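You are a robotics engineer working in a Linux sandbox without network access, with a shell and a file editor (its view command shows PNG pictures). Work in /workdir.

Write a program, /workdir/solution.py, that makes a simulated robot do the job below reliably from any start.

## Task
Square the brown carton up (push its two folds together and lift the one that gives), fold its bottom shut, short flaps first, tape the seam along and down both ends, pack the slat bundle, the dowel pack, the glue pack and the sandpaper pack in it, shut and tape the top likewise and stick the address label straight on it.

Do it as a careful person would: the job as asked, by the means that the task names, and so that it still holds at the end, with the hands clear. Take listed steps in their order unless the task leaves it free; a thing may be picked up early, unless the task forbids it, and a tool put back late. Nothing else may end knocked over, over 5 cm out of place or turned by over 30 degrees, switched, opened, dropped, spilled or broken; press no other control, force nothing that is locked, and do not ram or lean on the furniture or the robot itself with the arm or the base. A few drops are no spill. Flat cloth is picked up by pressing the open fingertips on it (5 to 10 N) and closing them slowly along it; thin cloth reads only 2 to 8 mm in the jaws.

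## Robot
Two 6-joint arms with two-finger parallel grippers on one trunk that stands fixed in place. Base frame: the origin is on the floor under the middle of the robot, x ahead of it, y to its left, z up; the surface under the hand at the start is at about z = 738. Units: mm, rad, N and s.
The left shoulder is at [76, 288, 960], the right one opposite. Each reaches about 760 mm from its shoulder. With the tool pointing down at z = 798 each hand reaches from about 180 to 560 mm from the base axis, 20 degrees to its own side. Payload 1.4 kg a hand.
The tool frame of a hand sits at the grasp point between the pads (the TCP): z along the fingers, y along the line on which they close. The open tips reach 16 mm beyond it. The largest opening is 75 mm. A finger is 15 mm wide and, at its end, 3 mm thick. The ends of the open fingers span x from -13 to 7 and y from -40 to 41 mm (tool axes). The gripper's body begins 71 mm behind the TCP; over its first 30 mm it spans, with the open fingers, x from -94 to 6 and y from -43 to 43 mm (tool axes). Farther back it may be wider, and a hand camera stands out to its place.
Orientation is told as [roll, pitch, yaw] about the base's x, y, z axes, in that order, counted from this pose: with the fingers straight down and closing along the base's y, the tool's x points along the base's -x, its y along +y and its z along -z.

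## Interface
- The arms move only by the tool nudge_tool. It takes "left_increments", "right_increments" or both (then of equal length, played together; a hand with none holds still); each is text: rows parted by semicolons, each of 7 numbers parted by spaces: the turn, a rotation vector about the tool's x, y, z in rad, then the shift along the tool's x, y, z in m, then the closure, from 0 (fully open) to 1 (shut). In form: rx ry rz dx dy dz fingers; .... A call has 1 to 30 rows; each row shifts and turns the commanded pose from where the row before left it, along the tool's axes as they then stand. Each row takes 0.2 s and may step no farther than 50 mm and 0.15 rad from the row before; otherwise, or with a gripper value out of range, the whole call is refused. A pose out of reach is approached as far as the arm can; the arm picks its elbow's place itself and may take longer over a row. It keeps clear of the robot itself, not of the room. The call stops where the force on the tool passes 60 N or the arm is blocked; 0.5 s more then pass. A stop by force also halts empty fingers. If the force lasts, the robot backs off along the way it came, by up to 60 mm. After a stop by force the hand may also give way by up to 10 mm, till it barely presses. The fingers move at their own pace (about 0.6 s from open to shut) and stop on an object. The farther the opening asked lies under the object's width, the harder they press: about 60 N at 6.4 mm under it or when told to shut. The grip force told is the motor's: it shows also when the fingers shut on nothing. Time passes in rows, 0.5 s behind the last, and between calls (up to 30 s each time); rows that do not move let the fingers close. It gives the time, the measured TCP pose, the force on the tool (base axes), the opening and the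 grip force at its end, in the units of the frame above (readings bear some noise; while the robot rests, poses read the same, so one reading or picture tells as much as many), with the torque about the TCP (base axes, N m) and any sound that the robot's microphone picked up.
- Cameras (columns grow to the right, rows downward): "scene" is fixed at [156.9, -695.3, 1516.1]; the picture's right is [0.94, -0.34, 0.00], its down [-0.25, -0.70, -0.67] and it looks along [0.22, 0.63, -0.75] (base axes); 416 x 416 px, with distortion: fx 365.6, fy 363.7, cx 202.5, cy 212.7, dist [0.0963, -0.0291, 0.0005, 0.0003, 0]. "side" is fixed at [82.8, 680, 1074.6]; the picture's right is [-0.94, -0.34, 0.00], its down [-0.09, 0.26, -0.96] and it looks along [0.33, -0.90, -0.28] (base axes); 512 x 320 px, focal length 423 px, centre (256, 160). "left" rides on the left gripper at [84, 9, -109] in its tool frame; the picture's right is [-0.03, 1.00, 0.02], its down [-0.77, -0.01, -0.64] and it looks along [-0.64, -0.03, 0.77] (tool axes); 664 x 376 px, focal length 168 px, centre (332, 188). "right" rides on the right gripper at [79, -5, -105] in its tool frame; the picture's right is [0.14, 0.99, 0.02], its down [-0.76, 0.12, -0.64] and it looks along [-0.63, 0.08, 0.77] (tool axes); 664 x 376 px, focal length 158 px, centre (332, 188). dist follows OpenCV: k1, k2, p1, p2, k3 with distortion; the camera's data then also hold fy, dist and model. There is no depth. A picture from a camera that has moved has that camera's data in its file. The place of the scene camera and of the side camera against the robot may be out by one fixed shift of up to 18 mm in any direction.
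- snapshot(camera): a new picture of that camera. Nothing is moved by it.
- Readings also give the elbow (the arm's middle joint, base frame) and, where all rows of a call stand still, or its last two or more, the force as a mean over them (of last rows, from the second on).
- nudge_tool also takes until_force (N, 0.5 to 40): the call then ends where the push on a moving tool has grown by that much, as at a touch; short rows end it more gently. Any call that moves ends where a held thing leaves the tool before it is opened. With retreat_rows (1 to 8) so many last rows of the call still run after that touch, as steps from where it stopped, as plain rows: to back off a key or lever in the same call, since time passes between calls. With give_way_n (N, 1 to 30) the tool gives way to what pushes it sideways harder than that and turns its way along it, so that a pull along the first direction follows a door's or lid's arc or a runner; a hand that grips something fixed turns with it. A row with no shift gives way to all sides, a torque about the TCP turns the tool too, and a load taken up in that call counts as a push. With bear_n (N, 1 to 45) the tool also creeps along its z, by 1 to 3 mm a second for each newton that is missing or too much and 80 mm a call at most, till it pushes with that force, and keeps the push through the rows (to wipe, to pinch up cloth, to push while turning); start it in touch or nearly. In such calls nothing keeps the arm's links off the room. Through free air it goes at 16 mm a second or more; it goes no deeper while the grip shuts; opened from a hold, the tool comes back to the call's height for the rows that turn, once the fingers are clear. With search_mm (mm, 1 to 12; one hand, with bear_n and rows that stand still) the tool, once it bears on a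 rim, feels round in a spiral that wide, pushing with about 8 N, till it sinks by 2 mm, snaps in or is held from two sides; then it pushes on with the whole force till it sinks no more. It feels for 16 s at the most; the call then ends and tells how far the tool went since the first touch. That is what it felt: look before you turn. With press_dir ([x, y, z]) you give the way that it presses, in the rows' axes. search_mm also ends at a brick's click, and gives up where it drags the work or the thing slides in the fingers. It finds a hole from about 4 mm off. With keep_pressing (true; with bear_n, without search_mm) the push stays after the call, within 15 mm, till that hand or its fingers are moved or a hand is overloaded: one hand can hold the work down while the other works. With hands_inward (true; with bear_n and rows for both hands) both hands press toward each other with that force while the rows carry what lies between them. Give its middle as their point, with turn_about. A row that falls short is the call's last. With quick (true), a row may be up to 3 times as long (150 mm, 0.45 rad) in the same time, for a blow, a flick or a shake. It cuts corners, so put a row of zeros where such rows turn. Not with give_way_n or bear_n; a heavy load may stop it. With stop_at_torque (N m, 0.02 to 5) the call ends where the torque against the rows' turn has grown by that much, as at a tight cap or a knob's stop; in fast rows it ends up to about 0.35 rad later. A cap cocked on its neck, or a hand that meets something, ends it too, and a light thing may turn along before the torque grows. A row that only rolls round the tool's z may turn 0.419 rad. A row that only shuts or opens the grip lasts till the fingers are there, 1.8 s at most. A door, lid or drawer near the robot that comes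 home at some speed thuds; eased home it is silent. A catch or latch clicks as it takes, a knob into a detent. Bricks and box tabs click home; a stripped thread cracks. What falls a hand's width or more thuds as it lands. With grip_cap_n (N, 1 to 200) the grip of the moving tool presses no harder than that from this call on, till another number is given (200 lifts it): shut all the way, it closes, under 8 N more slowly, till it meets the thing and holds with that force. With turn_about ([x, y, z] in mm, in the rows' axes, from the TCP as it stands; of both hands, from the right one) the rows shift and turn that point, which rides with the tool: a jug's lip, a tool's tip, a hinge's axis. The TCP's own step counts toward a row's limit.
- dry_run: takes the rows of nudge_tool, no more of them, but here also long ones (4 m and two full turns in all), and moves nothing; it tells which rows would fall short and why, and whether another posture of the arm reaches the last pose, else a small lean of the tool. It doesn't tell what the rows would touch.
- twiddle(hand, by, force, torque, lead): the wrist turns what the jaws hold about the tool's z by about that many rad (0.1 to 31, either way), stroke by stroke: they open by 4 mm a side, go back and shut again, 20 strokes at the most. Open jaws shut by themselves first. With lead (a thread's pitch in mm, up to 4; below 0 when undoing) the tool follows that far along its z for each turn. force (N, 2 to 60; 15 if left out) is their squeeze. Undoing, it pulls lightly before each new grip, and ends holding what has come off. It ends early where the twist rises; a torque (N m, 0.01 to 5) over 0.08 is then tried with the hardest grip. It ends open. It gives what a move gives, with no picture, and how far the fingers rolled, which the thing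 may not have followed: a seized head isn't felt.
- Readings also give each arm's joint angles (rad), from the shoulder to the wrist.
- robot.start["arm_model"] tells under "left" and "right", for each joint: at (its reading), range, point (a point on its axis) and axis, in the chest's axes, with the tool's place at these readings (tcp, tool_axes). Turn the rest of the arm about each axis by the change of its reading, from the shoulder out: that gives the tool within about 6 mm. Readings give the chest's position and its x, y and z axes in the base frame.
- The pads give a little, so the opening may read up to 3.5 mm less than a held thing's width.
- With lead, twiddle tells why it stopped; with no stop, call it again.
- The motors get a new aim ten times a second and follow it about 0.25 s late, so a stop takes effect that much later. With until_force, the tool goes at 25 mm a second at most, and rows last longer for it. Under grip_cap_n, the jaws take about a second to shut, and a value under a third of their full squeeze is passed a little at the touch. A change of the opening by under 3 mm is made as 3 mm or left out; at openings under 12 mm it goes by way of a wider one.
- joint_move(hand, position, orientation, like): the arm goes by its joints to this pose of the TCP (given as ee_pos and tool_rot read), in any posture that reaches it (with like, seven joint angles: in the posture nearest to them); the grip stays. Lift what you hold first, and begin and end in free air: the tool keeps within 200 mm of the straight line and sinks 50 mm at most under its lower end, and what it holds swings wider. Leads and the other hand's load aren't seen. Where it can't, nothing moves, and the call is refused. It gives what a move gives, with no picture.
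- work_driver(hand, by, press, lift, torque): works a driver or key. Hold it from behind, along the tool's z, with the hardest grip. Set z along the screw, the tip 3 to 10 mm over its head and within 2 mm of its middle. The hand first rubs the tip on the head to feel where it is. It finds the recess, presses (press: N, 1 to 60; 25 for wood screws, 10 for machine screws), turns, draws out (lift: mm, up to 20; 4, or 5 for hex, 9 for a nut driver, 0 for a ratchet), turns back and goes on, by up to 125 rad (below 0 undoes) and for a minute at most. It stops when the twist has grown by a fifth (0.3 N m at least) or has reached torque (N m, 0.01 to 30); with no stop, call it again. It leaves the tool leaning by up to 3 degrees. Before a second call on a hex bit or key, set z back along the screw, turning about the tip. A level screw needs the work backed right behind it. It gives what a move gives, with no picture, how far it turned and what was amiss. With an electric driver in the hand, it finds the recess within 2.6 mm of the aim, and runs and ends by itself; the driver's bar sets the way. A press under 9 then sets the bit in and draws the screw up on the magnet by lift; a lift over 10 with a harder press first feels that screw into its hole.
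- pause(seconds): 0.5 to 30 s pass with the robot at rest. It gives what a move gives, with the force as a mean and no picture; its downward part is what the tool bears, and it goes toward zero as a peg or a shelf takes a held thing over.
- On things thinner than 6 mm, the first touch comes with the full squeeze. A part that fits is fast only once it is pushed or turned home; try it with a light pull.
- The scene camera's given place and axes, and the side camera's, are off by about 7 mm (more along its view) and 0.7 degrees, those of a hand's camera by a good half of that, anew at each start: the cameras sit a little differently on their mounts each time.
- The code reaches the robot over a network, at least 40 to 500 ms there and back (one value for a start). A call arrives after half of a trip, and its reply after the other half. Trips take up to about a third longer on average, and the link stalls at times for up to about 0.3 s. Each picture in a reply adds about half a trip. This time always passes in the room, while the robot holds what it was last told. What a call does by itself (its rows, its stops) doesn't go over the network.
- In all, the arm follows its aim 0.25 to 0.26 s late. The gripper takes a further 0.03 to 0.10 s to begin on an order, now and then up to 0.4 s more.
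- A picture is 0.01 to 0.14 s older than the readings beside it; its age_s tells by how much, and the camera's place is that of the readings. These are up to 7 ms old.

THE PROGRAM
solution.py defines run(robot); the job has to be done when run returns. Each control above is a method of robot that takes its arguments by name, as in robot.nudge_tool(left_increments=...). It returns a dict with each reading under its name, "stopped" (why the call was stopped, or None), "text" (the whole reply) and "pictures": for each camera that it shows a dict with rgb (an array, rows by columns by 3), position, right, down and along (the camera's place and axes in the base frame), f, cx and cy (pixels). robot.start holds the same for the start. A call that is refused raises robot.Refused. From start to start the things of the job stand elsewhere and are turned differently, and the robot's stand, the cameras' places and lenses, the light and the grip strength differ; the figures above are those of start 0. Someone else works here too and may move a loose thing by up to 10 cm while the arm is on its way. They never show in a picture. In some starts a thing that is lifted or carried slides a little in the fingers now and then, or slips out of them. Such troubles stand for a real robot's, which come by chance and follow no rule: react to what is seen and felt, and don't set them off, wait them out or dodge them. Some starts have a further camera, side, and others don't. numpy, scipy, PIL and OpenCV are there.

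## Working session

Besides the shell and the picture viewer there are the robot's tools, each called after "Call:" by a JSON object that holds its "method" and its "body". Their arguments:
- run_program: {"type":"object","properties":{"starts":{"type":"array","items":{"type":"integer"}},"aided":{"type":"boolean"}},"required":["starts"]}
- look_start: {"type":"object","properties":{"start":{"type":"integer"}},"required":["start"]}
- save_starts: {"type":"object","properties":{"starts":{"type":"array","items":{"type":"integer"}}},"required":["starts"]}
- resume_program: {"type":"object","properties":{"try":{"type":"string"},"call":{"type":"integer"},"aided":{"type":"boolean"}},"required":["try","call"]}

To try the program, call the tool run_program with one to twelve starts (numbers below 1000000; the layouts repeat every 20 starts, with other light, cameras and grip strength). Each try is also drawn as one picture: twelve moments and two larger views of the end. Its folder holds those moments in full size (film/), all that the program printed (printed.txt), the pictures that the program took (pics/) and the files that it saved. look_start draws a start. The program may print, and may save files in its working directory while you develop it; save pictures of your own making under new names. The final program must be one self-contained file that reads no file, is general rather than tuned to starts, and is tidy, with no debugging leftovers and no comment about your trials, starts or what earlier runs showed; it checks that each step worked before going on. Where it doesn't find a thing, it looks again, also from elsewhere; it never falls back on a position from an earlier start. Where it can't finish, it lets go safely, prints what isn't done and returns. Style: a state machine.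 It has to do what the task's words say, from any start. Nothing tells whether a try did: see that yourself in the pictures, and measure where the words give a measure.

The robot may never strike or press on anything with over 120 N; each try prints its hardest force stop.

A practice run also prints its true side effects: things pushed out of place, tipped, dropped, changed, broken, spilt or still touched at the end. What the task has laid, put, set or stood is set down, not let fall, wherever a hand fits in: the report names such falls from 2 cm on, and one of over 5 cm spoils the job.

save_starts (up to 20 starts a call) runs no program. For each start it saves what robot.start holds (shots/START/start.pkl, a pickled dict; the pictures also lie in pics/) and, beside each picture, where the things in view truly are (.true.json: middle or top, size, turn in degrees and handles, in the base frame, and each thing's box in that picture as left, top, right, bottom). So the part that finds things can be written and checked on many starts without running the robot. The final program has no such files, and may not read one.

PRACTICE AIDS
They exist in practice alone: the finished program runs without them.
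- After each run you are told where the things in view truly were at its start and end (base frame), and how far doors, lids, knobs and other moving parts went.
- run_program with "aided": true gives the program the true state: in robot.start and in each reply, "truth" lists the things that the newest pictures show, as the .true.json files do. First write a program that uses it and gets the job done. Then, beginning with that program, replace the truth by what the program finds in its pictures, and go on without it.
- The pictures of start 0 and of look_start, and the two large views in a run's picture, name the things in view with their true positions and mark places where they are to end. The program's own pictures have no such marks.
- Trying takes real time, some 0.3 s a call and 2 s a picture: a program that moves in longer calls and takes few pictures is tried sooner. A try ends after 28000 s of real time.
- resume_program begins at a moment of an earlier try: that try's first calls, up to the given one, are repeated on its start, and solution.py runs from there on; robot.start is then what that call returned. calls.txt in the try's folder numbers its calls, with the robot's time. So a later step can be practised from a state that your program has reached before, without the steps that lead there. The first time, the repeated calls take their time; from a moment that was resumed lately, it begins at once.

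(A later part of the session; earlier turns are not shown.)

```bash
cd /workdir/dev; sed -n 1,330p job.py
```

```text
# ---------------------------------------------------------------- the job
SHORT, LONG = (0, 2), (1, 3)
END = {"right": 0, "left": 2}           # the carton's side that each hand works on
BROAD = {"right": 3, "left": 1}
FLAP_GRIPS = [pinches(reach - 20, FLAP - 14) for reach in REACH_OF_WALL[::-1]] * 2
BACKING = [(0, -14, gap, 0) for gap in (22, 0, 0, 0, 0, 30)]
TAPING_GRIP = frame((-45, -17.5, -4), turn(EY, rad(-10)) @ turn(EZ, math.pi) @ DOWN)
GRIPS_ON_HANDLE = [(x, -17.5, -3, pitch) for x, pitch in ((-115, -48), (-100, -32), (-85, -15), (-68, 0), (-66, 15), (-66, 30), (-66, 42))]
GRIPS_ON_ROLL = [(35, 9, 30, pitch) for pitch in range(-60, 61, 20)]
ROLLER = placed(140.5, -49.5, 0, rad(45))
# The roller's way, from the middle of the carton's top: along the seam, up, the gun's tilt, and its push along and up.
UP_THE_WALL = [(165, -65, 45, 0, 0), (140, -65, 45, 0, 0), (137, -65, 45, -5, 0), (137, -32, 45, -5, 0), (137, -4, 45, -5, 0),
               (143, 8, 45, 0, 0), (140, 36, 45, 0, 0)]
ALONG_THE_TOP = [(106, 36, 40, 0, 0), (106, 11, 40, 0, 0), (106, 13, 40, 0, -4), (68, 13, 40, 0, -4), (25, 13, 40, 0, -4),
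                 (-18, 13, 40, 0, -4), (-12, 50, 40, 0, 0)]
# The pads' way as the carton is turned over: out from its end, ahead of its middle and above the table.
TIPPING = [(30, -66, 149), (0, -66, 149), (0, -52, 237), (0, -48, 205), (0, -4, 173), (0, 0, 153), (30, 0, 153)]
LABEL_GRIPS = np.array([placed(-47, -aside * math.sin(slant), 0) @ about(1, rad(dip)) @ about(2, slant) @ frame((0, 0, 0), aim(EX, flip * EY))
                        @ placed(3, 0, -9) for slant in np.radians(range(-75, 76, 15)) for aside in (10, 26) for dip in (32, 25, 38) for flip in (1, -1)])
LABEL_SPOTS = np.array([placed(0, aside, 0, yaw) for aside in (42, -42) for yaw in (0, math.pi)])
HANGING_LABEL = vec(*[(x, y, z) for x, z in ((-5, -35), (10, -80)) for y in (-28, 0, 28)])
LAYING = placed(vec(66, 62, 45, 25, 10, 0), 0, vec(130, 100, 80, 58, 38, 19))
DABS = [(25, 0), (-10, 0), (-42, -22), (-42, 22), (0, 24), (42, 22), (42, -22), (0, -24)]
MOST_SETBACKS, MOST_VISITS = 6, {"stand_up": 50, "recover": 50}


def stroke(angle, deepest, distance, force):
    """Steps that push a flap over and let it back: its angle, the fingertips' distance from its hinge and its face, and their push."""
    first, last = math.degrees(angle), 0.53 * deepest
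    return [(first, 58, 22, 0), (first, 58, 0, 0), (first + 12, 60, 0, 0.6 * force), (deepest, distance, 0, force),
            (last, 54, 0, 0), (last, 54, 30, 0)]


def lower_pad(turns):
    return TIP - np.sign(turns[..., 2, 1, None]) * EY * WIDEST / 2


def top_of(carton):
    return carton.pose() @ placed(0, 0, TOP)


def gun_poses(carton, rows, grip=TAPING_GRIP):
    along, up, tilt = np.transpose(rows)[:3]
    return top_of(carton)[..., None, :, :] @ placed(along, 0, up) @ about(0, SQUARE) @ about(2, -np.radians(tilt)) @ inverse(ROLLER) @ grip


def gun_options(carton):
    poses = gun_poses(carton, UP_THE_WALL[::3] + ALONG_THE_TOP[2::3])
    return Options(poses.reshape(-1, *poses.shape[-3:]), 22, np.column_stack([apply(inverse(TAPING_GRIP), GUN_BALLS[:, :3]), GUN_BALLS[:, 3] - 6]))


def taping_options(carton):
    """The right hand's way with the gun, and how the open left one may hold both flaps down meanwhile."""
    holds = np.array([placed(along, 0, 4, rad(heading)) @ about(1, rad(-tilt)) @ about(2, math.pi * flip) @ frame(-DOWN @ TIP, DOWN)
                      for along in (-72, -84, -96) for heading in (0, -15, 15, 30) for tilt in (0, 12, 24, 36) for flip in (0, 1)])
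    return {"right": gun_options(carton),
            "left": Options(np.repeat((top_of(carton) @ holds)[:, None], 5, 1), WIDEST, liking=20 * np.abs(holds[:, 1, 1]) + holds[:, 0, 3] / 4)}


def gun_grips(side, rolls):
    """Grips from above for a gun that rests on this side, and how much each is liked. On its edge it can be taken by its roll too."""
    x, y, up, pitch, roll, flip = np.transpose([(*row, roll, flip) for row in GRIPS_ON_HANDLE + GRIPS_ON_ROLL * (side % 2)
                                                for roll in rolls for flip in (0, math.pi)])
    grips = placed(x, y, 0) @ about(0, np.radians(roll - 90 * side)) @ about(1, -np.radians(pitch)) @ placed(0, 0, up, flip) @ frame((0, 0, 0), DOWN)
    return grips, -np.abs(x + 40) / 4 - np.abs(pitch) / 10 - 0.7 * np.abs(roll)


def gun_core(gun):
    """The part of the gun's roll that a hand has to keep off, even while the fingers are about the roll."""
    return [(gun.pose @ placed(35, 9, 0), vec(40, 40, 14))]


def squaring_poses(place):
    """The hands beside the folds of the flat carton, and the right one pushing it over."""
    lean = lambda tilt: place[..., :3, :3] @ aim((math.sin(rad(tilt)), 0, -math.cos(rad(tilt))), -EY)
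    at = lambda x, z, tilt: frame((place @ (x, 0, z, 1))[..., :3] - lean(tilt) @ TIP, lean(tilt))
    return {"left": np.stack([at(-228, 45, 50), at(-228, 0, 50), at(-207, 0, 50)], -3),
            "right": np.stack([at(228, 45, -50), at(228, 0, -50), at(-25, 165, -50)], -3)}


def drawn_out(T):
    return shifted(T, T[..., :3, 2] * (-36, -36, 0))


def pinning_options(spot, holding):
    """The left fingertips pin the label while the right hand draws out from where it holds it; then they go all over it."""
    points = apply(spot, [(50, 0, 70), (25, 0, 0), (25, 0, 0), (-42, 22, 0), (-42, -22, 0)])
    return {"right": Options(np.array([[holding, holding, drawn_out(holding)] + [tool_pose("right", ASIDE)] * 2]), 12),
            "left": Options(tips_at(points, TURNS), liking=-10 * TURNS[:, 2, 2])}


class Job(Bench):
    """The states of the job. Each one looks at how things stand, does one step if that is needed, and names the next state."""

    def __init__(self, robot):
        super().__init__(robot)
        self.views, self.places = [], {}
        self.strips, self.label_grip, self.label_spot, self.label_stuck = 0, None, None, False
        self.visits, self.setbacks, self.interrupted = Counter(), Counter(), None

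    def end_in_work(self):
        return "top" if self.carton.other_flaps else "bottom"

    # ------------------------------------------------------------ getting ready
    def survey(self):
        arms = self.arms
        unknown = [(np.eye(4), vec(2000, 2000, 825)), (placed(1550, 0, 0), vec(1000, 2000, 1020))]
        for hand in sorted(HANDS, key=lambda h: -SIDE[h] * arms.tip(h)[1]):
            arms.travel(hand, tool_pose(hand, HOME), unknown)
            arms.grip(hand, 0)
        swing = -0.01 * len(self.views) * np.eye(6)[0]
        for q in SURVEY:
            paths = {h: arms.route(h, tool_pose(h, q + swing), unknown + [(placed(0, -1000 * SIDE[h], 0), vec(2000, 1000, 3000))], True) for h in HANDS}
            arms.move({h: path or arms.aimed[h] for h, path in paths.items()}, step=45)
            self.views += [arms.look(h) for h in HANDS]
        self.take_stock(self.views)
        self.views = []
        return self.choose_places

    def choose_places(self):
        grid = lambda xs, ys, yaws: placed(*np.transpose(list(itertools.product(xs, ys, [self.floor], np.radians(yaws)))))
        packs, gun = [self.things[name] for name in PACKS], self.things["tape gun"]
        fixed = self.around(*packs)
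        borne = lambda places, x, y: np.all([self.on_table((places @ (a, b, 0, 1))[:, :3]) for a in (-x, x) for b in (-y, y)], 0)

        def clear(places, x, y):
            rim = np.array([(a, b, 20, 1) for a in np.linspace(-x, x, 9) for b in np.linspace(-y, y, 5)])
            return np.min([gap_to_box((places @ rim.T).swapaxes(1, 2), *box).min(1) for box in fixed[1:]], 0)

        places = grid(range(320, 441, 20), range(-60, 141, 20), range(-100, -79, 5))
        score = np.min([rate(h, Options(poses), [fixed] * 3) for h, poses in squaring_poses(places).items()]
                       + [clear(places, 205, 136), 100 * borne(places, 240, 45)], 0)
        score -= [apart(T, placed(380, 0, self.floor, -SQUARE)) / 30 + apart(T, self.carton.place()) / 100 for T in places]
        self.places["flat"] = places[score.argmax()]
        places = grid(range(340, 441, 10), range(-80, 101, 10), range(-80, -54, 5))
        shut = Carton(0, 0, self.floor, 0, other_flaps=SQUARE)
        taping = [rate("right", gun_options(shut.moved(places @ placed(along, aside, 0, aside / 150))), [self.around(*packs, gun)] * 5)
                  for along in (-15, 15) for aside in (-15, 15)]
        score = np.minimum(clear(places, 124, 89) / 3, AMPLE) + np.min(taping, 0).clip(max=12) + 100 * borne(places, 110, 75)
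        self.places["work"] = places[np.argmax(score - [apart(T, placed(380, -10, self.floor, rad(-65))) / 8 for T in places])]
        self.places["facing"] = placed(*self.places["work"][:3, 3], rad(-88))
        return self.clear_space

    def work_zones(self):
        """Where nothing may lie while the carton is worked on."""
        zones = [(self.places["work"] @ about(2, yaw), vec(180, 125, 0)) for yaw in (0, SQUARE)]
        if self.carton.pitch and not self.carton.other_flaps:
            zones += [(self.places["flat"] @ placed(0, 15, 0), vec(345, 105, 0))] + [(blend(self.carton.place(), self.places["flat"], s), vec(210 + 15 * s, 140 + 15 * s, 0))
                                                                   for s in (0.3, 0.65, 1)]
        return zones

    def is_handy(self, pack, poses, rating=10):
        """Whether a hand can take the pack from straight above at these poses."""
        grips = pack_grips(pack)[0][:2]
        options = Options(shifted(poses[:, None, None] @ grips[:, None], vec(0, 55)[:, None] * EZ).reshape(-1, 2, 4, 4), self.jaws_for(pack))
        return np.max([rate(h, options, [self.around(pack)] * 2).reshape(-1, 2) for h in HANDS], (0, 2)) > rating

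    def shift_pack(self, pack):
        """Takes a pack to a handy place out of the way, or rakes it nearer; tells whether either could be done."""
        in_the_way = not self.is_free(pack, pack.pose, self.work_zones(), -30)
        return self.carry_aside(pack, in_the_way, 20, 540) or self.rake(pack, in_the_way) or self.carry_aside(pack, in_the_way, 6, 570)

    def carry_aside(self, pack, anywhere, margin, reach):
        zones, (grips, liking) = self.work_zones(), pack_grips(pack)
        goals = placed(*np.transpose(list(itertools.product(range(200, 660, 20), range(-640, 641, 20), [pack.pose[2, 3]],
                                                            np.radians(range(0, 180, 20))))))
        goals = goals[self.is_free(pack, goals, [(T, half + 8) for T, half in zones], margin) & (goals[:, 1, 3] * pack.pose[1, 3] > -20000)
                      & (np.hypot(goals[:, 0, 3] - 60, np.abs(goals[:, 1, 3]) - 300) < reach)]
        if not len(goals):
            return False
        handy, roomy = self.is_handy(pack, goals, 22), self.is_free(pack, goals, [(T, half + 25) for T, half in zones], 32)
        offsets = (np.unique(goals[:, :3, 3], axis=0) - goals[:, None, :3, 3]) @ goals[:, :3, :2]
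        share_of_room = (np.abs(offsets) < pack.half[:2] + 45).all(-1).mean(1)
        cost = (np.linalg.norm(goals[:, :2, 3] - pack.pose[:2, 3], axis=1) + np.hypot(goals[:, 0, 3] - 330, np.abs(goals[:, 1, 3]) - 420) / 2
                + 400 * ~handy + 200 * ~roomy + 600 * share_of_room)
        order = np.argsort(cost)
        order = order[handy[order] | anywhere]
        order = np.r_[order[:20], order[20::1 + len(order) // 80]]
        if not len(order):
            return False
        goals, cost = np.vstack([goals[order], goals[order] @ about(2, math.pi)]), np.tile(cost[order], 2)
        options, scenes = self.carry_options(pack, grips, liking - cost[:, None] / 40, goals, 55), [self.scene(pack)] * 4
        hand = self.handiest(options, scenes)
        if rate(hand, options[hand], scenes).max() < ENOUGH:
            return False
        goal, grip = divmod(self.plan({hand: options[hand]}, scenes, f"move the {pack.name}")[hand], len(grips))
        self.pick(pack, hand, grips[grip], 55)
        self.go({hand: above(hand, goals[goal] @ grips[grip], 55)})
        self.put_down(hand, goals[goal])
        self.visits[pack.name] += 3
        self.check_on(pack, hand)
        return True

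    def rake(self, pack, anywhere):
        hand = "left" if pack.pose[1, 3] > 0 else "right"
        inward = (vec(60, 300 * SIDE[hand], 0) - pack.pose[:3, 3]) * (1, 1, 0)
        steps = [turn(EZ, rad(angle)) @ unit(inward) * length for angle in range(-60, 61, 15) for length in range(40, 201, 20)]
        zones = () if anywhere else self.work_zones()
        steps = [s for s in steps if self.is_free(pack, shifted(pack.pose, np.linspace(s / 2, 1.1 * s, 5)), zones, 12).all()]
        if np.linalg.norm(inward) < 480 or not steps:
            return False
        goal = shifted(pack.pose, min(steps, key=lambda s: abs(np.linalg.norm(inward - s) - 440)))

        def check():
            self.check_on(pack, hand)
            return pack.pose

        axis = np.abs(inward @ pack.pose[:3, :2]).argmax()
        out = -np.sign(inward @ pack.pose[:3, axis]) * np.eye(3)[axis]
        self.shove(pack.pose, goal, {hand: (pack.half * out + (pack.half[2] - 16) * EZ, out)}, 0.45, 0.0, lambda T: self.scene(pack), check)
        pack.pose = goal
        self.visits[pack.name] += 1
        self.examine(pack)
        return True

    def clear_space(self):
        """Takes the packs out of the carton's way, and brings in those that would be hard to reach past it."""
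        zones = self.work_zones()
        packs = [self.things[name] for name in PACKS]
        laid_out = abs(self.carton.shear) < rad(75) or apart(self.carton.place(), self.places["flat"]) < 28
        in_the_way = [pack for pack in packs if self.visits[pack.name] < 10 and not self.is_free(pack, pack.pose, zones, -30)]
        far_off = [pack for pack in packs if laid_out and self.visits[pack.name] < 3 and not self.is_handy(pack, pack.pose[None])]
        if any(self.shift_pack(pack) for pack in in_the_way + far_off):
            return self.clear_space
        return self.square if laid_out else self.lay_out

    def lay_out(self):
        self.slide_carton(self.places["flat"])
        return self.clear_space

    # ------------------------------------------------------------ squaring and standing up
    def square(self):
        if abs(self.carton.shear) < rad(25):
            return self.stand_up
        if self.carton.shear > rad(62):
            self.open_folds()
        self.push_over()
        self.inspect()
        return self.square

    def open_folds(self):
        """Pushes the two folds together, lifts the right one and raises its wall to past upright."""
        arms = self.arms
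        poses = squaring_poses(self.carton.place())
        for hand in HANDS:
            arms.grip(hand, 0)
        self.go({h: poses[h][0] for h in HANDS})
        self.glance()
        place = self.carton.place()
        turns = {h: T[0, :3, :3] for h, T in squaring_poses(place).items()}
        beside = lambda h, out, up: self.touching(h, turns[h], apply(place, (-SIDE[h] * out, 0, up)))
        table = self.feel_table(lambda h, up: beside(h, 226, up))
        wanted = np.clip(table["right"], -2, 3) + (5, 4.2, 6)[int(self.setbacks["square"]) % 3]
        height = wanted + 1
        for _ in range(4):
            arms.move({"left": [beside("left", out, table["left"] - 2) for out in (220, 214, 197)],
                       "right": [beside("right", out, height + up) for out, up in ((224, 14), (214, 0), (197, 0))]}, step=5)
            too_high = arms.tip("right")[2] - self.floor - wanted
            if abs(too_high) < 1.4:
                break
            height -= too_high
        left, right = (arms.tip(h) for h in HANDS)
        span = lambda: np.linalg.norm(arms.tip("right") - arms.tip("left"))
        flat_span, pivot = span(), right - 172 * place[:3, 0] - left

        def let_down(why):
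            arms.move({"right": [beside("right", 205, 20), beside("right", 245, 10)]}, step=10)
            raise Trouble(why)

        def raise_to(angle, force):
            hinge = pivot + left + place[:3, 0] * ((arms.tip("left") - left) @ place[:3, 0])
            tip = hinge + 172 * place[:3, :3] @ (math.cos(rad(angle)), 0, math.sin(rad(angle)))
            arms.move({"right": self.touching("right", turns["right"], tip, force * unit(left - tip))}, step=7)
            if np.linalg.norm(arms.tip("left") - left) > 48 or arms.tip("left")[2] > left[2] + 6:
                let_down("the left fingers have slipped off the fold")
            if force >= 10 and arms.force("right") @ place[:3, 0] < 4:
                let_down("the right fingers have slipped off the fold")

        for angle, force in ((0, 5), (8, 7), (8, 12), (9, 16), (10, 20), (11, 24), (12, 28)):
            raise_to(angle, force)
            if span() < flat_span - 6.5:
                break
        for angle, force in ((22, 10), (35, 6), (50, 4)):
            raise_to(angle, force)
        if span() > flat_span - 20:
            let_down("the fold hasn't given")
        self.carton = self.carton.moved(place @ placed(-87 + 56, 0, 0))._replace(shear=rad(40))
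        for angle in (65, 80, 95, 110):
            raise_to(angle, 3)
        arms.wait(2)
        for angle in (95, 80, 65, 55):
            raise_to(angle, 0)
        self.carton = self.carton.moved(place @ placed(-87 + 55, 0, 0))._replace(shear=rad(39))
        arms.move({h: drawn_back(arms.aimed[h], 40) for h in HANDS})
        self.inspect()
        if self.carton.shear > rad(62):
            raise Trouble("the carton hasn't opened")

    def push_over(self):
        """Takes the lying carton's upper fold between open fingers, and holds it far past square so that it springs back to square."""
        arms = self.arms
        foot_of = lambda carton: carton.place() @ placed(122 - 87 * math.sin(carton.shear), 0, 3)
        tilted = lambda tilt: foot[:3, :3] @ aim((math.sin(rad(tilt)), 0, -math.cos(rad(tilt))), -EY)

        def straddling(angle, force=0.0, out=0.0):
            fold = apply(foot @ about(1, -rad(angle)), (172, 0, -3))
            between_tips = foot[:3, :3] @ (out - 20 - 29 / math.tan(rad(max(angle, 55))), 0, out / 7 - 15)
            return self.touching("right", tilted(-35), fold + between_tips, -force * EZ)

        stopping = lambda out, up: self.touching("left", tilted(48), apply(foot, (-248 - out, 0, up)))
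        foot, first = foot_of(self.carton), 90 - math.degrees(self.carton.shear)
        arms.grip("left", 0)
        arms.grip("right", 50)
        self.go({"right": drawn_back(straddling(first, out=22), 60), "left": stopping(20, 45)})
        self.glance()
        foot = foot_of(self.carton)
        arms.move({"left": [stopping(15, 4), stopping(0, -1)]}, step=15)
        arms.move({"right": [drawn_back(straddling(first, out=22), back) for back in (60, 0)]
                   + [straddling(angle) for angle in np.linspace(first, 116, 10)] + [straddling(116, 7)]}, step=15)
        arms.move({"left": [stopping(40, 15), stopping(130, 55)]}, step=20)
        arms.move({"right": [straddling(angle, 7) for angle in np.linspace(116, 137, 5)]})
        arms.wait(7)
        arms.move({"right": [straddling(angle) for angle in np.linspace(135, 80, 12)] + [drawn_back(straddling(80), 60)]})
        self.carton = self.carton.moved(foot @ placed(-107, 0, 0))._replace(shear=rad(10))

    def stand_up(self):
        """Takes the carton by a long flap and stands it at its place, with the end in work up."""
        goal, lying = self.places["work"], bool(self.carton.pitch)
```

```bash
cd /workdir/dev; cat bench.py
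```

```text
# ---------------------------------------------------------------- what is known of the bench, and skills for working at it
HOME = vec(-0.3, 0.0, 1.5, 1.2, 1.7, -0.2)
ASIDE = vec(-0.9, 0.0, 1.6, 1.2, 2.2, -0.2)
SURVEY = [HOME, (0.1, 0.5, 1.9, 1.3, 0.9, 1.1), (-0.5, 0.2, 2.2, 0.3, 1.1, 1.9), (0.1, 0.2, 2.3, -0.2, 1.3, 1.9),
          (0.5, 0.5, 1.4, 1.4, 2.1, 1.1), (-0.7, -0.1, 1.7, 1.3, 1.8, -0.4), (0.3, 0.6, 1.7, 1.1, 2.5, -1.6),
          (0.0, 0.2, 2.3, 1.0, 2.4, -1.8), (0.7, 0.1, 2.2, 1.4, 1.6, -1.8)]
HEADINGS = {"tape gun": range(-90, 91, 10), "flat carton": range(-132, -47, 6), "label": range(-40, 41, 10),
            "leaflet": range(-21, 22, 3)}
GUN_BALLS = vec((-140, -17, 0, 18), (-110, -17, 0, 18), (-80, -17, 0, 18), (140, -49, 14, 15), (140, -49, -14, 15),
                (128, -20, 16, 10), (128, -20, -16, 10), (100, -25, -12, 17),
                *[(35 + 30 * math.cos(a), 9 + 30 * math.sin(a), 0, 29) for a in np.radians(range(0, 360, 60))])
GUN_WEIGHT, GUN_CENTRE = 4.5, vec(15, -5, 0)
GRAIN_DEPTH = 1.0                       # mm by which the table's grain seems to lie under its top
NEAR = 18.0                             # mm by which a thing may be off its expected place without a new plan


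def balls_in_hand(thing, grip):
    """Balls that cover a held thing, in tool axes."""
    if thing.name == "tape gun":
        balls = GUN_BALLS
    else:
        (length, width), radius = thing.half[:2] - thing.half[2], thing.half[2]
        balls = vec(*[(x, y, 0, radius) for x in np.linspace(-length, length, 5) for y in (-width, width)])
    return np.column_stack([apply(inverse(grip), balls[:, :3]), balls[:, 3]])


def pack_grips(pack):
    """Tool poses in a pack's axes that take it by its width, and how much each is liked."""
    grips, liking = [], []
    alongs = (0, -20, 20, -38, 38) if pack.half[0] > 80 else (0,)
    for along, pitch, roll, flip in itertools.product(alongs, (0, -15, 15, 30, 42, -30), (0, -12, 12), (0, 1)):
        R = placed(along, 0, 0, math.pi * flip) @ about(0, rad(roll)) @ about(1, -rad(pitch)) @ frame((0, 0, 0), DOWN)
        lowest = apply(R, [(x, y, 16) for x in (-13, 7) for y in (-35, 35)])[:, 2].min()
        grips.append(shifted(R, -2 * R[:3, 0] * EX + EZ * (max(5 - pack.half[2], pack.half[2] - 24) - lowest)))
        liking.append(-abs(pitch) / 8 - abs(roll) - abs(along) / 8)
    return np.array(grips), np.array(liking)


def pinches(half_width, depth):
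    """Tool poses that pinch a sheet near its edge (x is the sheet's normal, z points over the edge)."""
    grips = []
    for slant, along, flip in itertools.product(np.radians(range(-90, 91, 15)), np.linspace(-half_width, half_width, 7), (1, -1)):
        fingers = vec(0, -math.sin(slant), -math.cos(slant))
        grip = frame((0, along, depth), aim(fingers, flip * np.cross(EX, fingers)))
        body = np.column_stack([apply(grip, HAND_BALLS[:, :3]), HAND_BALLS[:, 3]])
        if gap_to_box(body, frame((0, 0, depth - 100)), vec(0, half_width + 15, 114)).min() > 3:
            grips.append(grip)
    return np.array(grips)


def above(hand, T, rise):
    """Tool poses over these. High up, the arm gets there only with the fingers leaning outward."""
    foot = placed(*np.moveaxis(T[..., :3, 3], -1, 0), np.arctan2(T[..., 1, 3] - 300 * SIDE[hand], T[..., 0, 3] - 60))
    along_jaws = rise * EZ - min(rise, 115) * T[..., 2:3, 1] * T[..., :3, 1]
    return shifted(foot @ about(1, -rad(max(rise - 115, 0) / 6)) @ inverse(foot) @ T, along_jaws)


def drawn_back(T, distance=55):
    return T @ placed(0, 0, -distance)


class Bench:
    def __init__(self, robot):
        self.arms = Arms(robot)
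        self.table, self.floor = None, 740.0
        self.things, self.packed, self.lost = {}, [], []
        self.carton = self.last_seen = None
        self.clarity = 0.55             # how well the carton has fitted its pictures of late
        self.doubts = []                # where a thing and the hand were when a quick look missed it
        self.held = {}                  # hand: the thing and the tool's pose in its axes

    # ------------------------------------------------------------ room to move
    def around(self, *without):
        """Boxes for the table, the walls behind and beside it, and the things on it but the carton."""
        skipped = [*without, *self.packed, *(thing for thing, _ in self.held.values())]
        boxes = [(self.table, TABLE_HALF * (3, 3, 1)), (self.table @ frame(TABLE_HALF * (2, 0, 0)), TABLE_HALF * (1, 3, 20)),
                 (self.table @ frame(TABLE_HALF * (0, -2.05, 0)), TABLE_HALF * (3, 1, 20))]
        return boxes + [box for thing in self.things.values() if thing not in skipped for box in thing.boxes()]

    def scene(self, *without):
        return self.around(*without) + self.carton.boxes()

    def on_table(self, points, margin=0.0):
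        return covered(points, [(self.table, TABLE_HALF)], -margin)

    def plan(self, options, scenes, purpose):
        """The way for each hand that works. A hand that doesn't is taken out of the other's way."""
        score, ways = choose(options, scenes)
        if score < ENOUGH:
            raise Trouble(f"there is no room to {purpose}")
        for hand, way in ways.items():
            if OTHER[hand] not in ways:
                q = np.vstack([self.arms.joints(hand), joints_for(hand, options[hand].poses[way])[0]])
                self.make_way(OTHER[hand], arm_balls(hand, np.linspace(q[:-1], q[1:], 3).reshape(-1, 6), 40).reshape(1, -1, 4),
                              scenes[len(scenes) // 2] + scenes[-1])
        return ways

    def handiest(self, options, scenes):
        return max(options, key=lambda h: rate(h, options[h], scenes).max())

    def make_way(self, hand, balls, boxes):
        own = self.arms.balls(hand)
        if (gap_between(own, balls)[0] < 70 or gap_to_boxes(own, boxes)[0] < 30) and not len(self.arms.carried[hand]):
            self.take_view(hand, self.carton.pose()[:3, 3], avoid=balls, boxes=boxes)

    def go(self, goals):
        """Takes the hands to free poses, one after the other."""
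        arms = self.arms
        room = {h: arm_balls(h, joints_for(h, T)[0], arms.width(h), arms.carried[h]) for h, T in goals.items()}
        gap = lambda h: gap_between(room[h], arms.balls(OTHER[h]))[0]
        order = sorted(goals, key=gap, reverse=True)
        if gap(order[0]) < 15 or not arms.route(order[0], goals[order[0]], self.scene()):
            arms.travel(OTHER[order[0]], tool_pose(OTHER[order[0]], ASIDE), self.scene())
        for hand in order:
            arms.travel(hand, goals[hand], self.scene())

    def back_off(self, hand):
        """Draws a hand away from whatever it is close to."""
        T = self.arms.pose(hand)
        ways = np.array([unit(d) for d in itertools.product((-1, 0, 1), (-1, 0, 1), (0, 1, 3)) if any(d)] + [-T[:3, 2]])
        poses = shifted(T, ways[:, None] * vec(20, 40, 60)[:, None])
        q, margin = joints_for(hand, poses)
        balls = arm_balls(hand, q.reshape(-1, 6), self.arms.width(hand), self.arms.carried[hand])
        gaps = np.min([gap_to_self(hand, balls), gap_between(balls, self.arms.balls(OTHER[hand])),
                       gap_to_boxes(balls, self.scene())], 0).reshape(-1, 3)
        merit = np.minimum(gaps, 30).sum(1) - 15 * ways @ T[:3, 2] + 2000 * np.minimum(margin.min(1) - 0.04, 0)
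        self.arms.move({hand: [T, poses[merit.argmax(), -1]]}, step=15)

    # ------------------------------------------------------------ looking
    def take_stock(self, views):
        """Learns the arms' errors, the table and where everything lies from views of the whole table."""
        errors, height, _ = calibrate(views, self.arms.errors, self.floor, [match_marks], (20, 20, 8, 8, 3, 3, 1.5, 1.5, 1, 1))
        errors, height, _ = calibrate(views, errors, height, [match_grain], (6, 3, 2, 1, 1, 1))
        flat = self.find_all(views, find_table(views, height), ["tape gun", "flat carton"])["flat carton"]
        for tolerances in ((4, 2, 1, 1), (1, 0.5, 0.5, 0.5)):
            errors, height, share = calibrate(views, errors, height, [match_marks, match_grain], tolerances, flat.boxes())
        if share < 0.4:
            raise Trouble("the views of the table don't agree")
        height += GRAIN_DEPTH
        self.table, self.floor = find_table(views, height), height
        self.things = self.find_all(views, self.table, KINDS)
        self.arms.errors = errors
        self.arms.aimed = {h: self.arms.pose(h) for h in HANDS}
        self.carton = self.last_seen = Carton(0, 0, height, 0, SQUARE, rad(88)).moved(self.things.pop("flat carton").pose)

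    @staticmethod
    def find_all(views, table, names):
        """Finds the things one by one; of the packs, which are much alike, always the clearest first."""
        found, (ahead, aside, _) = {}, apply(inverse(table), MAP).transpose(2, 0, 1)
        while len(found) < len(names):
            waiting = [Thing(name) for name in names if name not in found]
            sightings = [(thing, thing.search(views, table, [box for other in found.values() for box in other.boxes()],
                                              {"leaflet": ahead > 0, "label": aside < 150}.get(thing.name, True),
                                              yaw_of(table) + np.radians(HEADINGS.get(thing.name, range(0, 180, 12)))))
                         for thing in (waiting if waiting[0].name in PACKS else waiting[:1])]
            thing, sighting = max(sightings, key=lambda s: s[1][2])
            thing.pose, thing.half, thing.clarity = sighting
            if thing.clarity < 0.1:
                raise Trouble(f"the {thing.name} isn't found")
            found[thing.name] = thing
        return found

    def take_view(self, hand, target, distances=(290, 400), avoid=None, boxes=(), unlike=(), facing=EZ):
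        """Takes a hand to where its camera sees the target's face, from another side than the cameras at unlike."""
        poses = viewpoints(target, distances)
        scores, q = rate(hand, Options(poses[:, None], self.arms.width(hand), touching=0), [self.around()]), joints_for(hand, poses)[0]
        poses, q = poses[scores >= 20], q[scores >= 20]
        if not len(q):
            raise Trouble(f"the {hand} camera can't get a view")
        balls, sights = arm_balls(hand, q, self.arms.width(hand)), (poses @ CAMERA)[:, :3, 3] - target
        others = [self.arms.balls(OTHER[hand])] + ([] if avoid is None else [avoid])
        gap = np.min([gap_between(balls, b) - 35 for b in others] + [gap_to_boxes(balls, [*self.scene(), *boxes])], 0)
        merit = np.minimum(gap, 40) - 2 * np.abs(q - self.arms.joints(hand)).max(1) + np.minimum(SIDE[hand] * poses[:, 1, 3] - 100, 0) / 12
        sights /= np.linalg.norm(sights, axis=1, keepdims=True)
        merit += 80 * np.minimum(sights @ facing, 0.5)
        for eye in unlike:
            merit -= 20 * np.maximum(sights @ unit(eye - target), 0.3)
        self.arms.travel(hand, poses[merit.argmax()] if gap[merit.argmax()] > 5 else tool_pose(hand, ASIDE), self.scene())

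    def views_of(self, target, hands, distances=(290, 400), views=()):
        """These views and one more from each of the hands, each from another side."""
        views = list(views)
        for hand in hands:
            if not len(self.arms.carried[hand]):
                self.take_view(hand, target, distances, unlike=[view.pose[:3, 3] for view in views])
                views.append(self.arms.look(hand))
        return views

    def see_carton(self, views, reach=10, tries=0, least=0.45):
        guesses = [self.carton]
        if reach > 100:
            guesses += [self.carton._replace(pitch=pitch, yaw=self.carton.yaw + rad(turned), shear=0.0)
                        for pitch, turned in ((0.0, 0), (0.0, 90), (SQUARE, 0), (SQUARE, 180))]
        fits = [guess.fit(views, reach, tries) for guess in guesses]
        if tries and apart(self.last_seen.pose(), self.carton.pose()) > NEAR:
            fits.append(self.last_seen.fit(views, reach, tries // 2))
        carton, fit = max(fits, key=lambda found: found[1] + 0.04 * (found is fits[0]))
        NOTE.append("q%.2f" % fit)
        if fit < least * self.clarity:
            return False
        self.carton = self.last_seen = carton
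        self.clarity = np.clip(0.7 * self.clarity + 0.3 * fit, 0.4, 0.7)
        return True

    def inspect(self):
        """Looks the carton over from two sides, and from more, and farther afield, if that leaves doubt."""
        views = []
        for distances, *search in (((290, 400), 30, 8, 0.65), ((330, 460), 80, 30, 0.6), ((380, 520), 130, 25, 0.5)):
            views = self.views_of(self.carton.pose()[:3, 3], HANDS, distances, views)
            if self.see_carton(views, *search):
                return
        raise Trouble("the carton isn't found")

    def is_new_doubt(self, pose):
        """Notes that a quick look has missed a thing at this pose. If it did so before and the thing was there, the view is to blame."""
        case = np.r_[pose[:3, 3], min((self.arms.tip(h) for h in HANDS), key=lambda tip: np.linalg.norm(tip - pose[:3, 3]))]
        self.doubts.append(case)
        return all(np.abs(case - other).max() > 10 for other in self.doubts[:-1])

    def glance(self):
        """Looks at the carton from where the hands are, just before they touch it."""
        before = self.carton
        if not self.see_carton([self.arms.look(h) for h in HANDS]) or apart(before.pose(), self.carton.pose()) > NEAR:
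            if self.is_new_doubt(before.pose()):
                raise Moved("the carton has moved")
            self.carton = before

    def see_thing(self, thing, views, reach):
        """Takes the thing to be where it seems to be, within so many mm of its last place, and tells whether that is sure."""
        others = [box for other in self.things.values() if other is not thing for box in other.boxes()] + [self.footprint(self.carton)]
        yaws = yaw_of(thing.pose) + np.radians({"tape gun": range(-180, 180, 10), "label": range(-50, 51, 10)}.get(thing.name, range(-84, 85, 12)))
        found = [thing.fit(views, self.floor, *thing.pose[:2, 3], yaw_of(thing.pose), side_of(thing.pose))]
        if found[0][2] < 0.7 * thing.clarity:
            found.append(thing.search(views, self.table, others, np.linalg.norm(MAP[..., :2] - thing.pose[:2, 3], axis=-1) < reach, yaws))
        pose, half, fit = max(found, key=lambda f: f[2])
        NOTE.append("fit %.2f/%.2f" % (fit, thing.clarity))
        if fit > 0.33 * thing.clarity:
            thing.pose, thing.half = pose, half
        return fit > (0.4 if side_of(thing.pose) == 2 else 0.55) * thing.clarity

    def examine(self, thing):
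        """Finds a thing again from close by, or else from farther off."""
        hand, views = "left" if thing.pose[1, 3] > 0 else "right", []
        for distances, reach in (((200, 330), 160), ((280, 430), 280), ((350, 520), 700), ((230, 380), 160)):
            views = self.views_of(thing.pose[:3, 3], [hand] * 2, distances, views[-2:])
            if self.see_thing(thing, views[-2:], reach):
                return
        raise Trouble(f"the {thing.name} isn't found")

    def check_on(self, thing, hand):
        """Looks at a thing from over it, just before the hand touches it."""
        before = thing.pose
        if not self.see_thing(thing, [self.arms.look(hand)], 130) or apart(before, thing.pose) > NEAR:
            thing.pose = before
            if self.is_new_doubt(before):
                self.examine(thing)
                raise Moved(f"the {thing.name} has moved")

    @staticmethod
    def footprint(carton, margin=0.0):
        lying = carton.pitch > 1
        return carton.place(), vec(124 + 87 * abs(math.sin(carton.shear)), 136 if lying else 89, 0) + margin

    # ------------------------------------------------------------ pushing with the fingertips
    def plan_touch(self, points, scenes, purpose, turns=None):
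        """How to turn the shut hands so that their fingertips can go through these points."""
        turns = turns or {h: TURNS for h in points}
        ways = self.plan({h: Options(tips_at(points[h], turns[h])) for h in points}, scenes, purpose)
        for hand in points:
            self.arms.grip(hand, 0)
        return {h: turns[h][way] for h, way in ways.items()}

    @staticmethod
    def touching(hand, R, point, force=(0, 0, 0), tip=TIP):
        return leaning(hand, frame(point - R @ tip, R), force, tip)

    @staticmethod
    def shove_options(start, goal, contacts, steepness):
        """For fingertips that push a thing along; a contact is a point of its side and the way out from there."""
        stages = [(start, 22, 50), (start, 18, 0), (blend(start, goal, 0.5), 8, 0), (goal, 8, 0), (goal, 22, 50)]
        options = {}
        for h, (point, out) in contacts.items():
            turns = TURNS[(TURNS[:, 2, 2] < -steepness) & ((TURNS[:, :, 2] @ stages[2][0][:3, :3] @ out < 0.45) | (len(contacts) == 1))]
            options[h] = Options(tips_at([apply(T, point + gap * out + up * EZ) for T, gap, up in stages], turns), liking=-10 * turns[:, 2, 2])
        return options, [stage[0] for stage in stages]

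    def feel_table(self, poses):
        """Lowers the fingertips to the table; poses gives each hand's pose at a height. Tells the heights at which they touch."""
        heights = {h: -9.0 for h in HANDS}
        for _ in range(2):
            self.arms.move({h: poses(h, heights[h] - 2) for h in HANDS}, step=10, rows=2)
            heights = {h: self.arms.tip(h)[2] - self.floor for h in HANDS}
        if max(heights.values()) > 12:
            raise Trouble("the fingers have come down on something")
        return heights

    def shove(self, start, goal, contacts, steepness, clamp, scene_at, check):
        """Pushes a thing along with fingertips. With a clamping force they go right down to the table."""
        options, stages = self.shove_options(start, goal, contacts, steepness)
        ways = self.plan(options, [scene_at(T) for T in stages], "push it along")

        def pose(hand, T, gap, up=0.0, force=0.0):
            point, out = contacts[hand]
            tip = apply(T, point + gap * out + (up + table[hand]) * EZ)
            return self.touching(hand, options[hand].poses[ways[hand], 0, :3, :3], tip, -force * T[:3, :3] @ out)

        table = {h: 0.0 for h in HANDS}
        for hand in contacts:
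            self.arms.grip(hand, 0)
        self.go({h: pose(h, start, 22, 50) for h in contacts})
        start = check()
        self.arms.move({h: pose(h, start, 18, 25) for h in contacts}, step=10)
        if clamp:
            table = self.feel_table(lambda h, up: pose(h, start, 18, up))
        way = [blend(start, goal, s) for s in np.linspace(0, 1 + 8 / apart(start, goal), 12)]
        for steps in ([(start, 18), (start, 3), *[(T, 3, 0, clamp) for T in way]], [(goal, 3), (goal, 18), (goal, 22, 50)]):
            self.arms.move({h: [pose(h, *step) for step in steps] for h in contacts}, step=10)

    def slide_carton(self, goal):
        """Slides the lying carton between two fingertips at its folds, or turns or pushes the shut one by its walls."""
        carton, start = self.carton, self.carton.place()
        if carton.pitch:
            fold = 204 if carton.shear > 1 else 124
            choices = [{h: (vec(-SIDE[h] * fold, ahead, 0.5), -SIDE[h] * EX) for h in HANDS} for ahead in (0, 35, -35, 70, -70, 100, 115)]
        else:
            shift, turned, height = (inverse(start) @ goal)[:3, 3], wrap(yaw_of(goal) - carton.yaw), top_of(carton)[2, 3] - self.floor - 25
            walls = [(vec(-80 * np.sign(turned), 89, 0), EY), (vec(124, 55 * np.sign(turned), 0), EX)]
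            if np.abs(shift).max() > 150 * abs(turned):
                out = np.eye(3)[np.abs(shift).argmax()]
                walls, goal, height = [(out * (124, 89, 0), out)], start @ frame(out * shift), min(height, 110)
            choices = [{h: (s * SIDE[h] * point + height * EZ, s * SIDE[h] * out) for h in HANDS} for s in (1, -1) for point, out in walls]
        scene_at = lambda T: self.around() + carton.moved(T).boxes()

        def rating(place, contacts):
            options, stages = self.shove_options(start, place, contacts, 0.7)
            return min(choose(options, [scene_at(T) for T in stages])[0], 20)

        def check():
            self.glance()
            return self.carton.place()

        tries = []
        for place in (goal, blend(start, goal, 0.6), shifted(start, (goal - start)[:3, 3] * 0.4), blend(start, goal, 0.3)):
            tries += [(rating(place, contacts), place, contacts) for contacts in choices]
            score, place, contacts = max(tries, key=lambda t: t[0])
            if score >= 12:
                break
        self.shove(start, place, contacts, 0.7, 4.0 if carton.pitch else 0.0, scene_at, check)
        self.carton = self.carton.moved(place)
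        self.inspect()

    # ------------------------------------------------------------ picking up and putting down
    def carry_options(self, thing, grips, liking, goals, rise):
        """For each hand, every grip with every goal: over the thing, at it, over the goal and at that."""
        last = (goals[:, None] @ grips).reshape(-1, 4, 4)
        first, liking = np.tile(thing.pose @ grips, (len(goals), 1, 1)), np.broadcast_to(liking, (len(goals), len(grips))).ravel()
        return {h: Options(np.stack([above(h, first, 55), first, above(h, last, rise), last], 1), self.jaws_for(thing) - 8, liking=liking)
                for h in HANDS}

    @staticmethod
    def width_of(thing):
        return 2 * (GUN_HANDLE[1] if thing.name == "tape gun" else thing.half)[1]

    def jaws_for(self, thing):
        return WIDEST if side_of(thing.pose) % 2 else min(self.width_of(thing) + 26, WIDEST)

    def holds(self, hand):
        thing = self.held[hand][0]
        return -10 < self.arms.width(hand) - self.width_of(thing) < (42 if side_of(thing.pose) % 2 else 10)

    def pick(self, thing, hand, grip, rise):
        arms, firmly = self.arms, thing.name == "tape gun"
        arms.grip(hand, self.jaws_for(thing))
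        self.go({hand: above(hand, thing.pose @ grip, 55)})
        self.check_on(thing, hand)
        thing.home = thing.pose if thing.home is None else thing.home
        arms.move({hand: [above(hand, thing.pose @ grip, up) for up in (45, 0)]}, step=12)
        arms.grip(hand, 0, 200 if firmly else 22)
        grip = inverse(thing.pose) @ blend(thing.pose @ grip, arms.pose(hand), 0.5)
        self.held[hand], arms.carried[hand] = (thing, grip), balls_in_hand(thing, grip)
        if firmly:
            arms.weight[hand] = GUN_WEIGHT, apply(inverse(grip), GUN_CENTRE)
        if self.holds(hand):
            arms.move({hand: above(hand, thing.pose @ grip, rise)}, step=12)
        if not self.holds(hand):
            raise Trouble(f"the {thing.name} isn't in the hand")

    def put_down(self, hand, goal, rise=55):
        """Lowers the held thing, which hangs over its goal, and lets go of it."""
        arms, (thing, grip) = self.arms, self.held[hand]
        if self.holds(hand):
            arms.move({hand: [above(hand, goal @ grip, up) for up in (min(rise, 115), 10, -3)]}, step=15, rows=3)
        if not self.holds(hand):
            raise Trouble(f"the {thing.name} has slipped out")
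        arms.weight[hand] = 0.0, TIP
        arms.move({hand: shifted(goal @ grip, -3 * EZ)}, rows=3)
        arms.grip(hand, min(arms.width(hand) + (14 if thing.name in PACKS else 30), WIDEST))
        self.forget_load(hand)
        thing.pose = goal
        arms.move({hand: [above(hand, goal @ grip, up) for up in (np.clip(rise, 55, 115), max(rise, 55))]}, step=20)

    def forget_load(self, hand):
        del self.held[hand]
        self.arms.carried[hand], self.arms.weight[hand] = NO_BALLS, (0.0, TIP)

    def is_free(self, thing, poses, zones=(), margin=22.0):
        """Whether the thing would lie on the table at these poses, off all other things and out of the zones."""
        boxes = thing.boxes(np.eye(4))
        spread = np.stack(np.meshgrid(np.linspace(-1, 1, 5), (-1, 1), 0), -1).reshape(-1, 3)
        rim = np.vstack([apply(part, spread * half) for part, half in boxes])
        points = rim @ poses[..., :3, :3].swapaxes(-1, -2) + poses[..., None, :3, 3]
        others = [box for other in self.things.values() if other is not thing for box in other.boxes()] + [self.footprint(self.carton)]
        borne = self.on_table(points[..., len(spread) * (len(boxes) > 1):, :], margin)
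        return borne.all(-1) & ~(covered(points, others, margin) | covered(points, zones)).any(-1)
```

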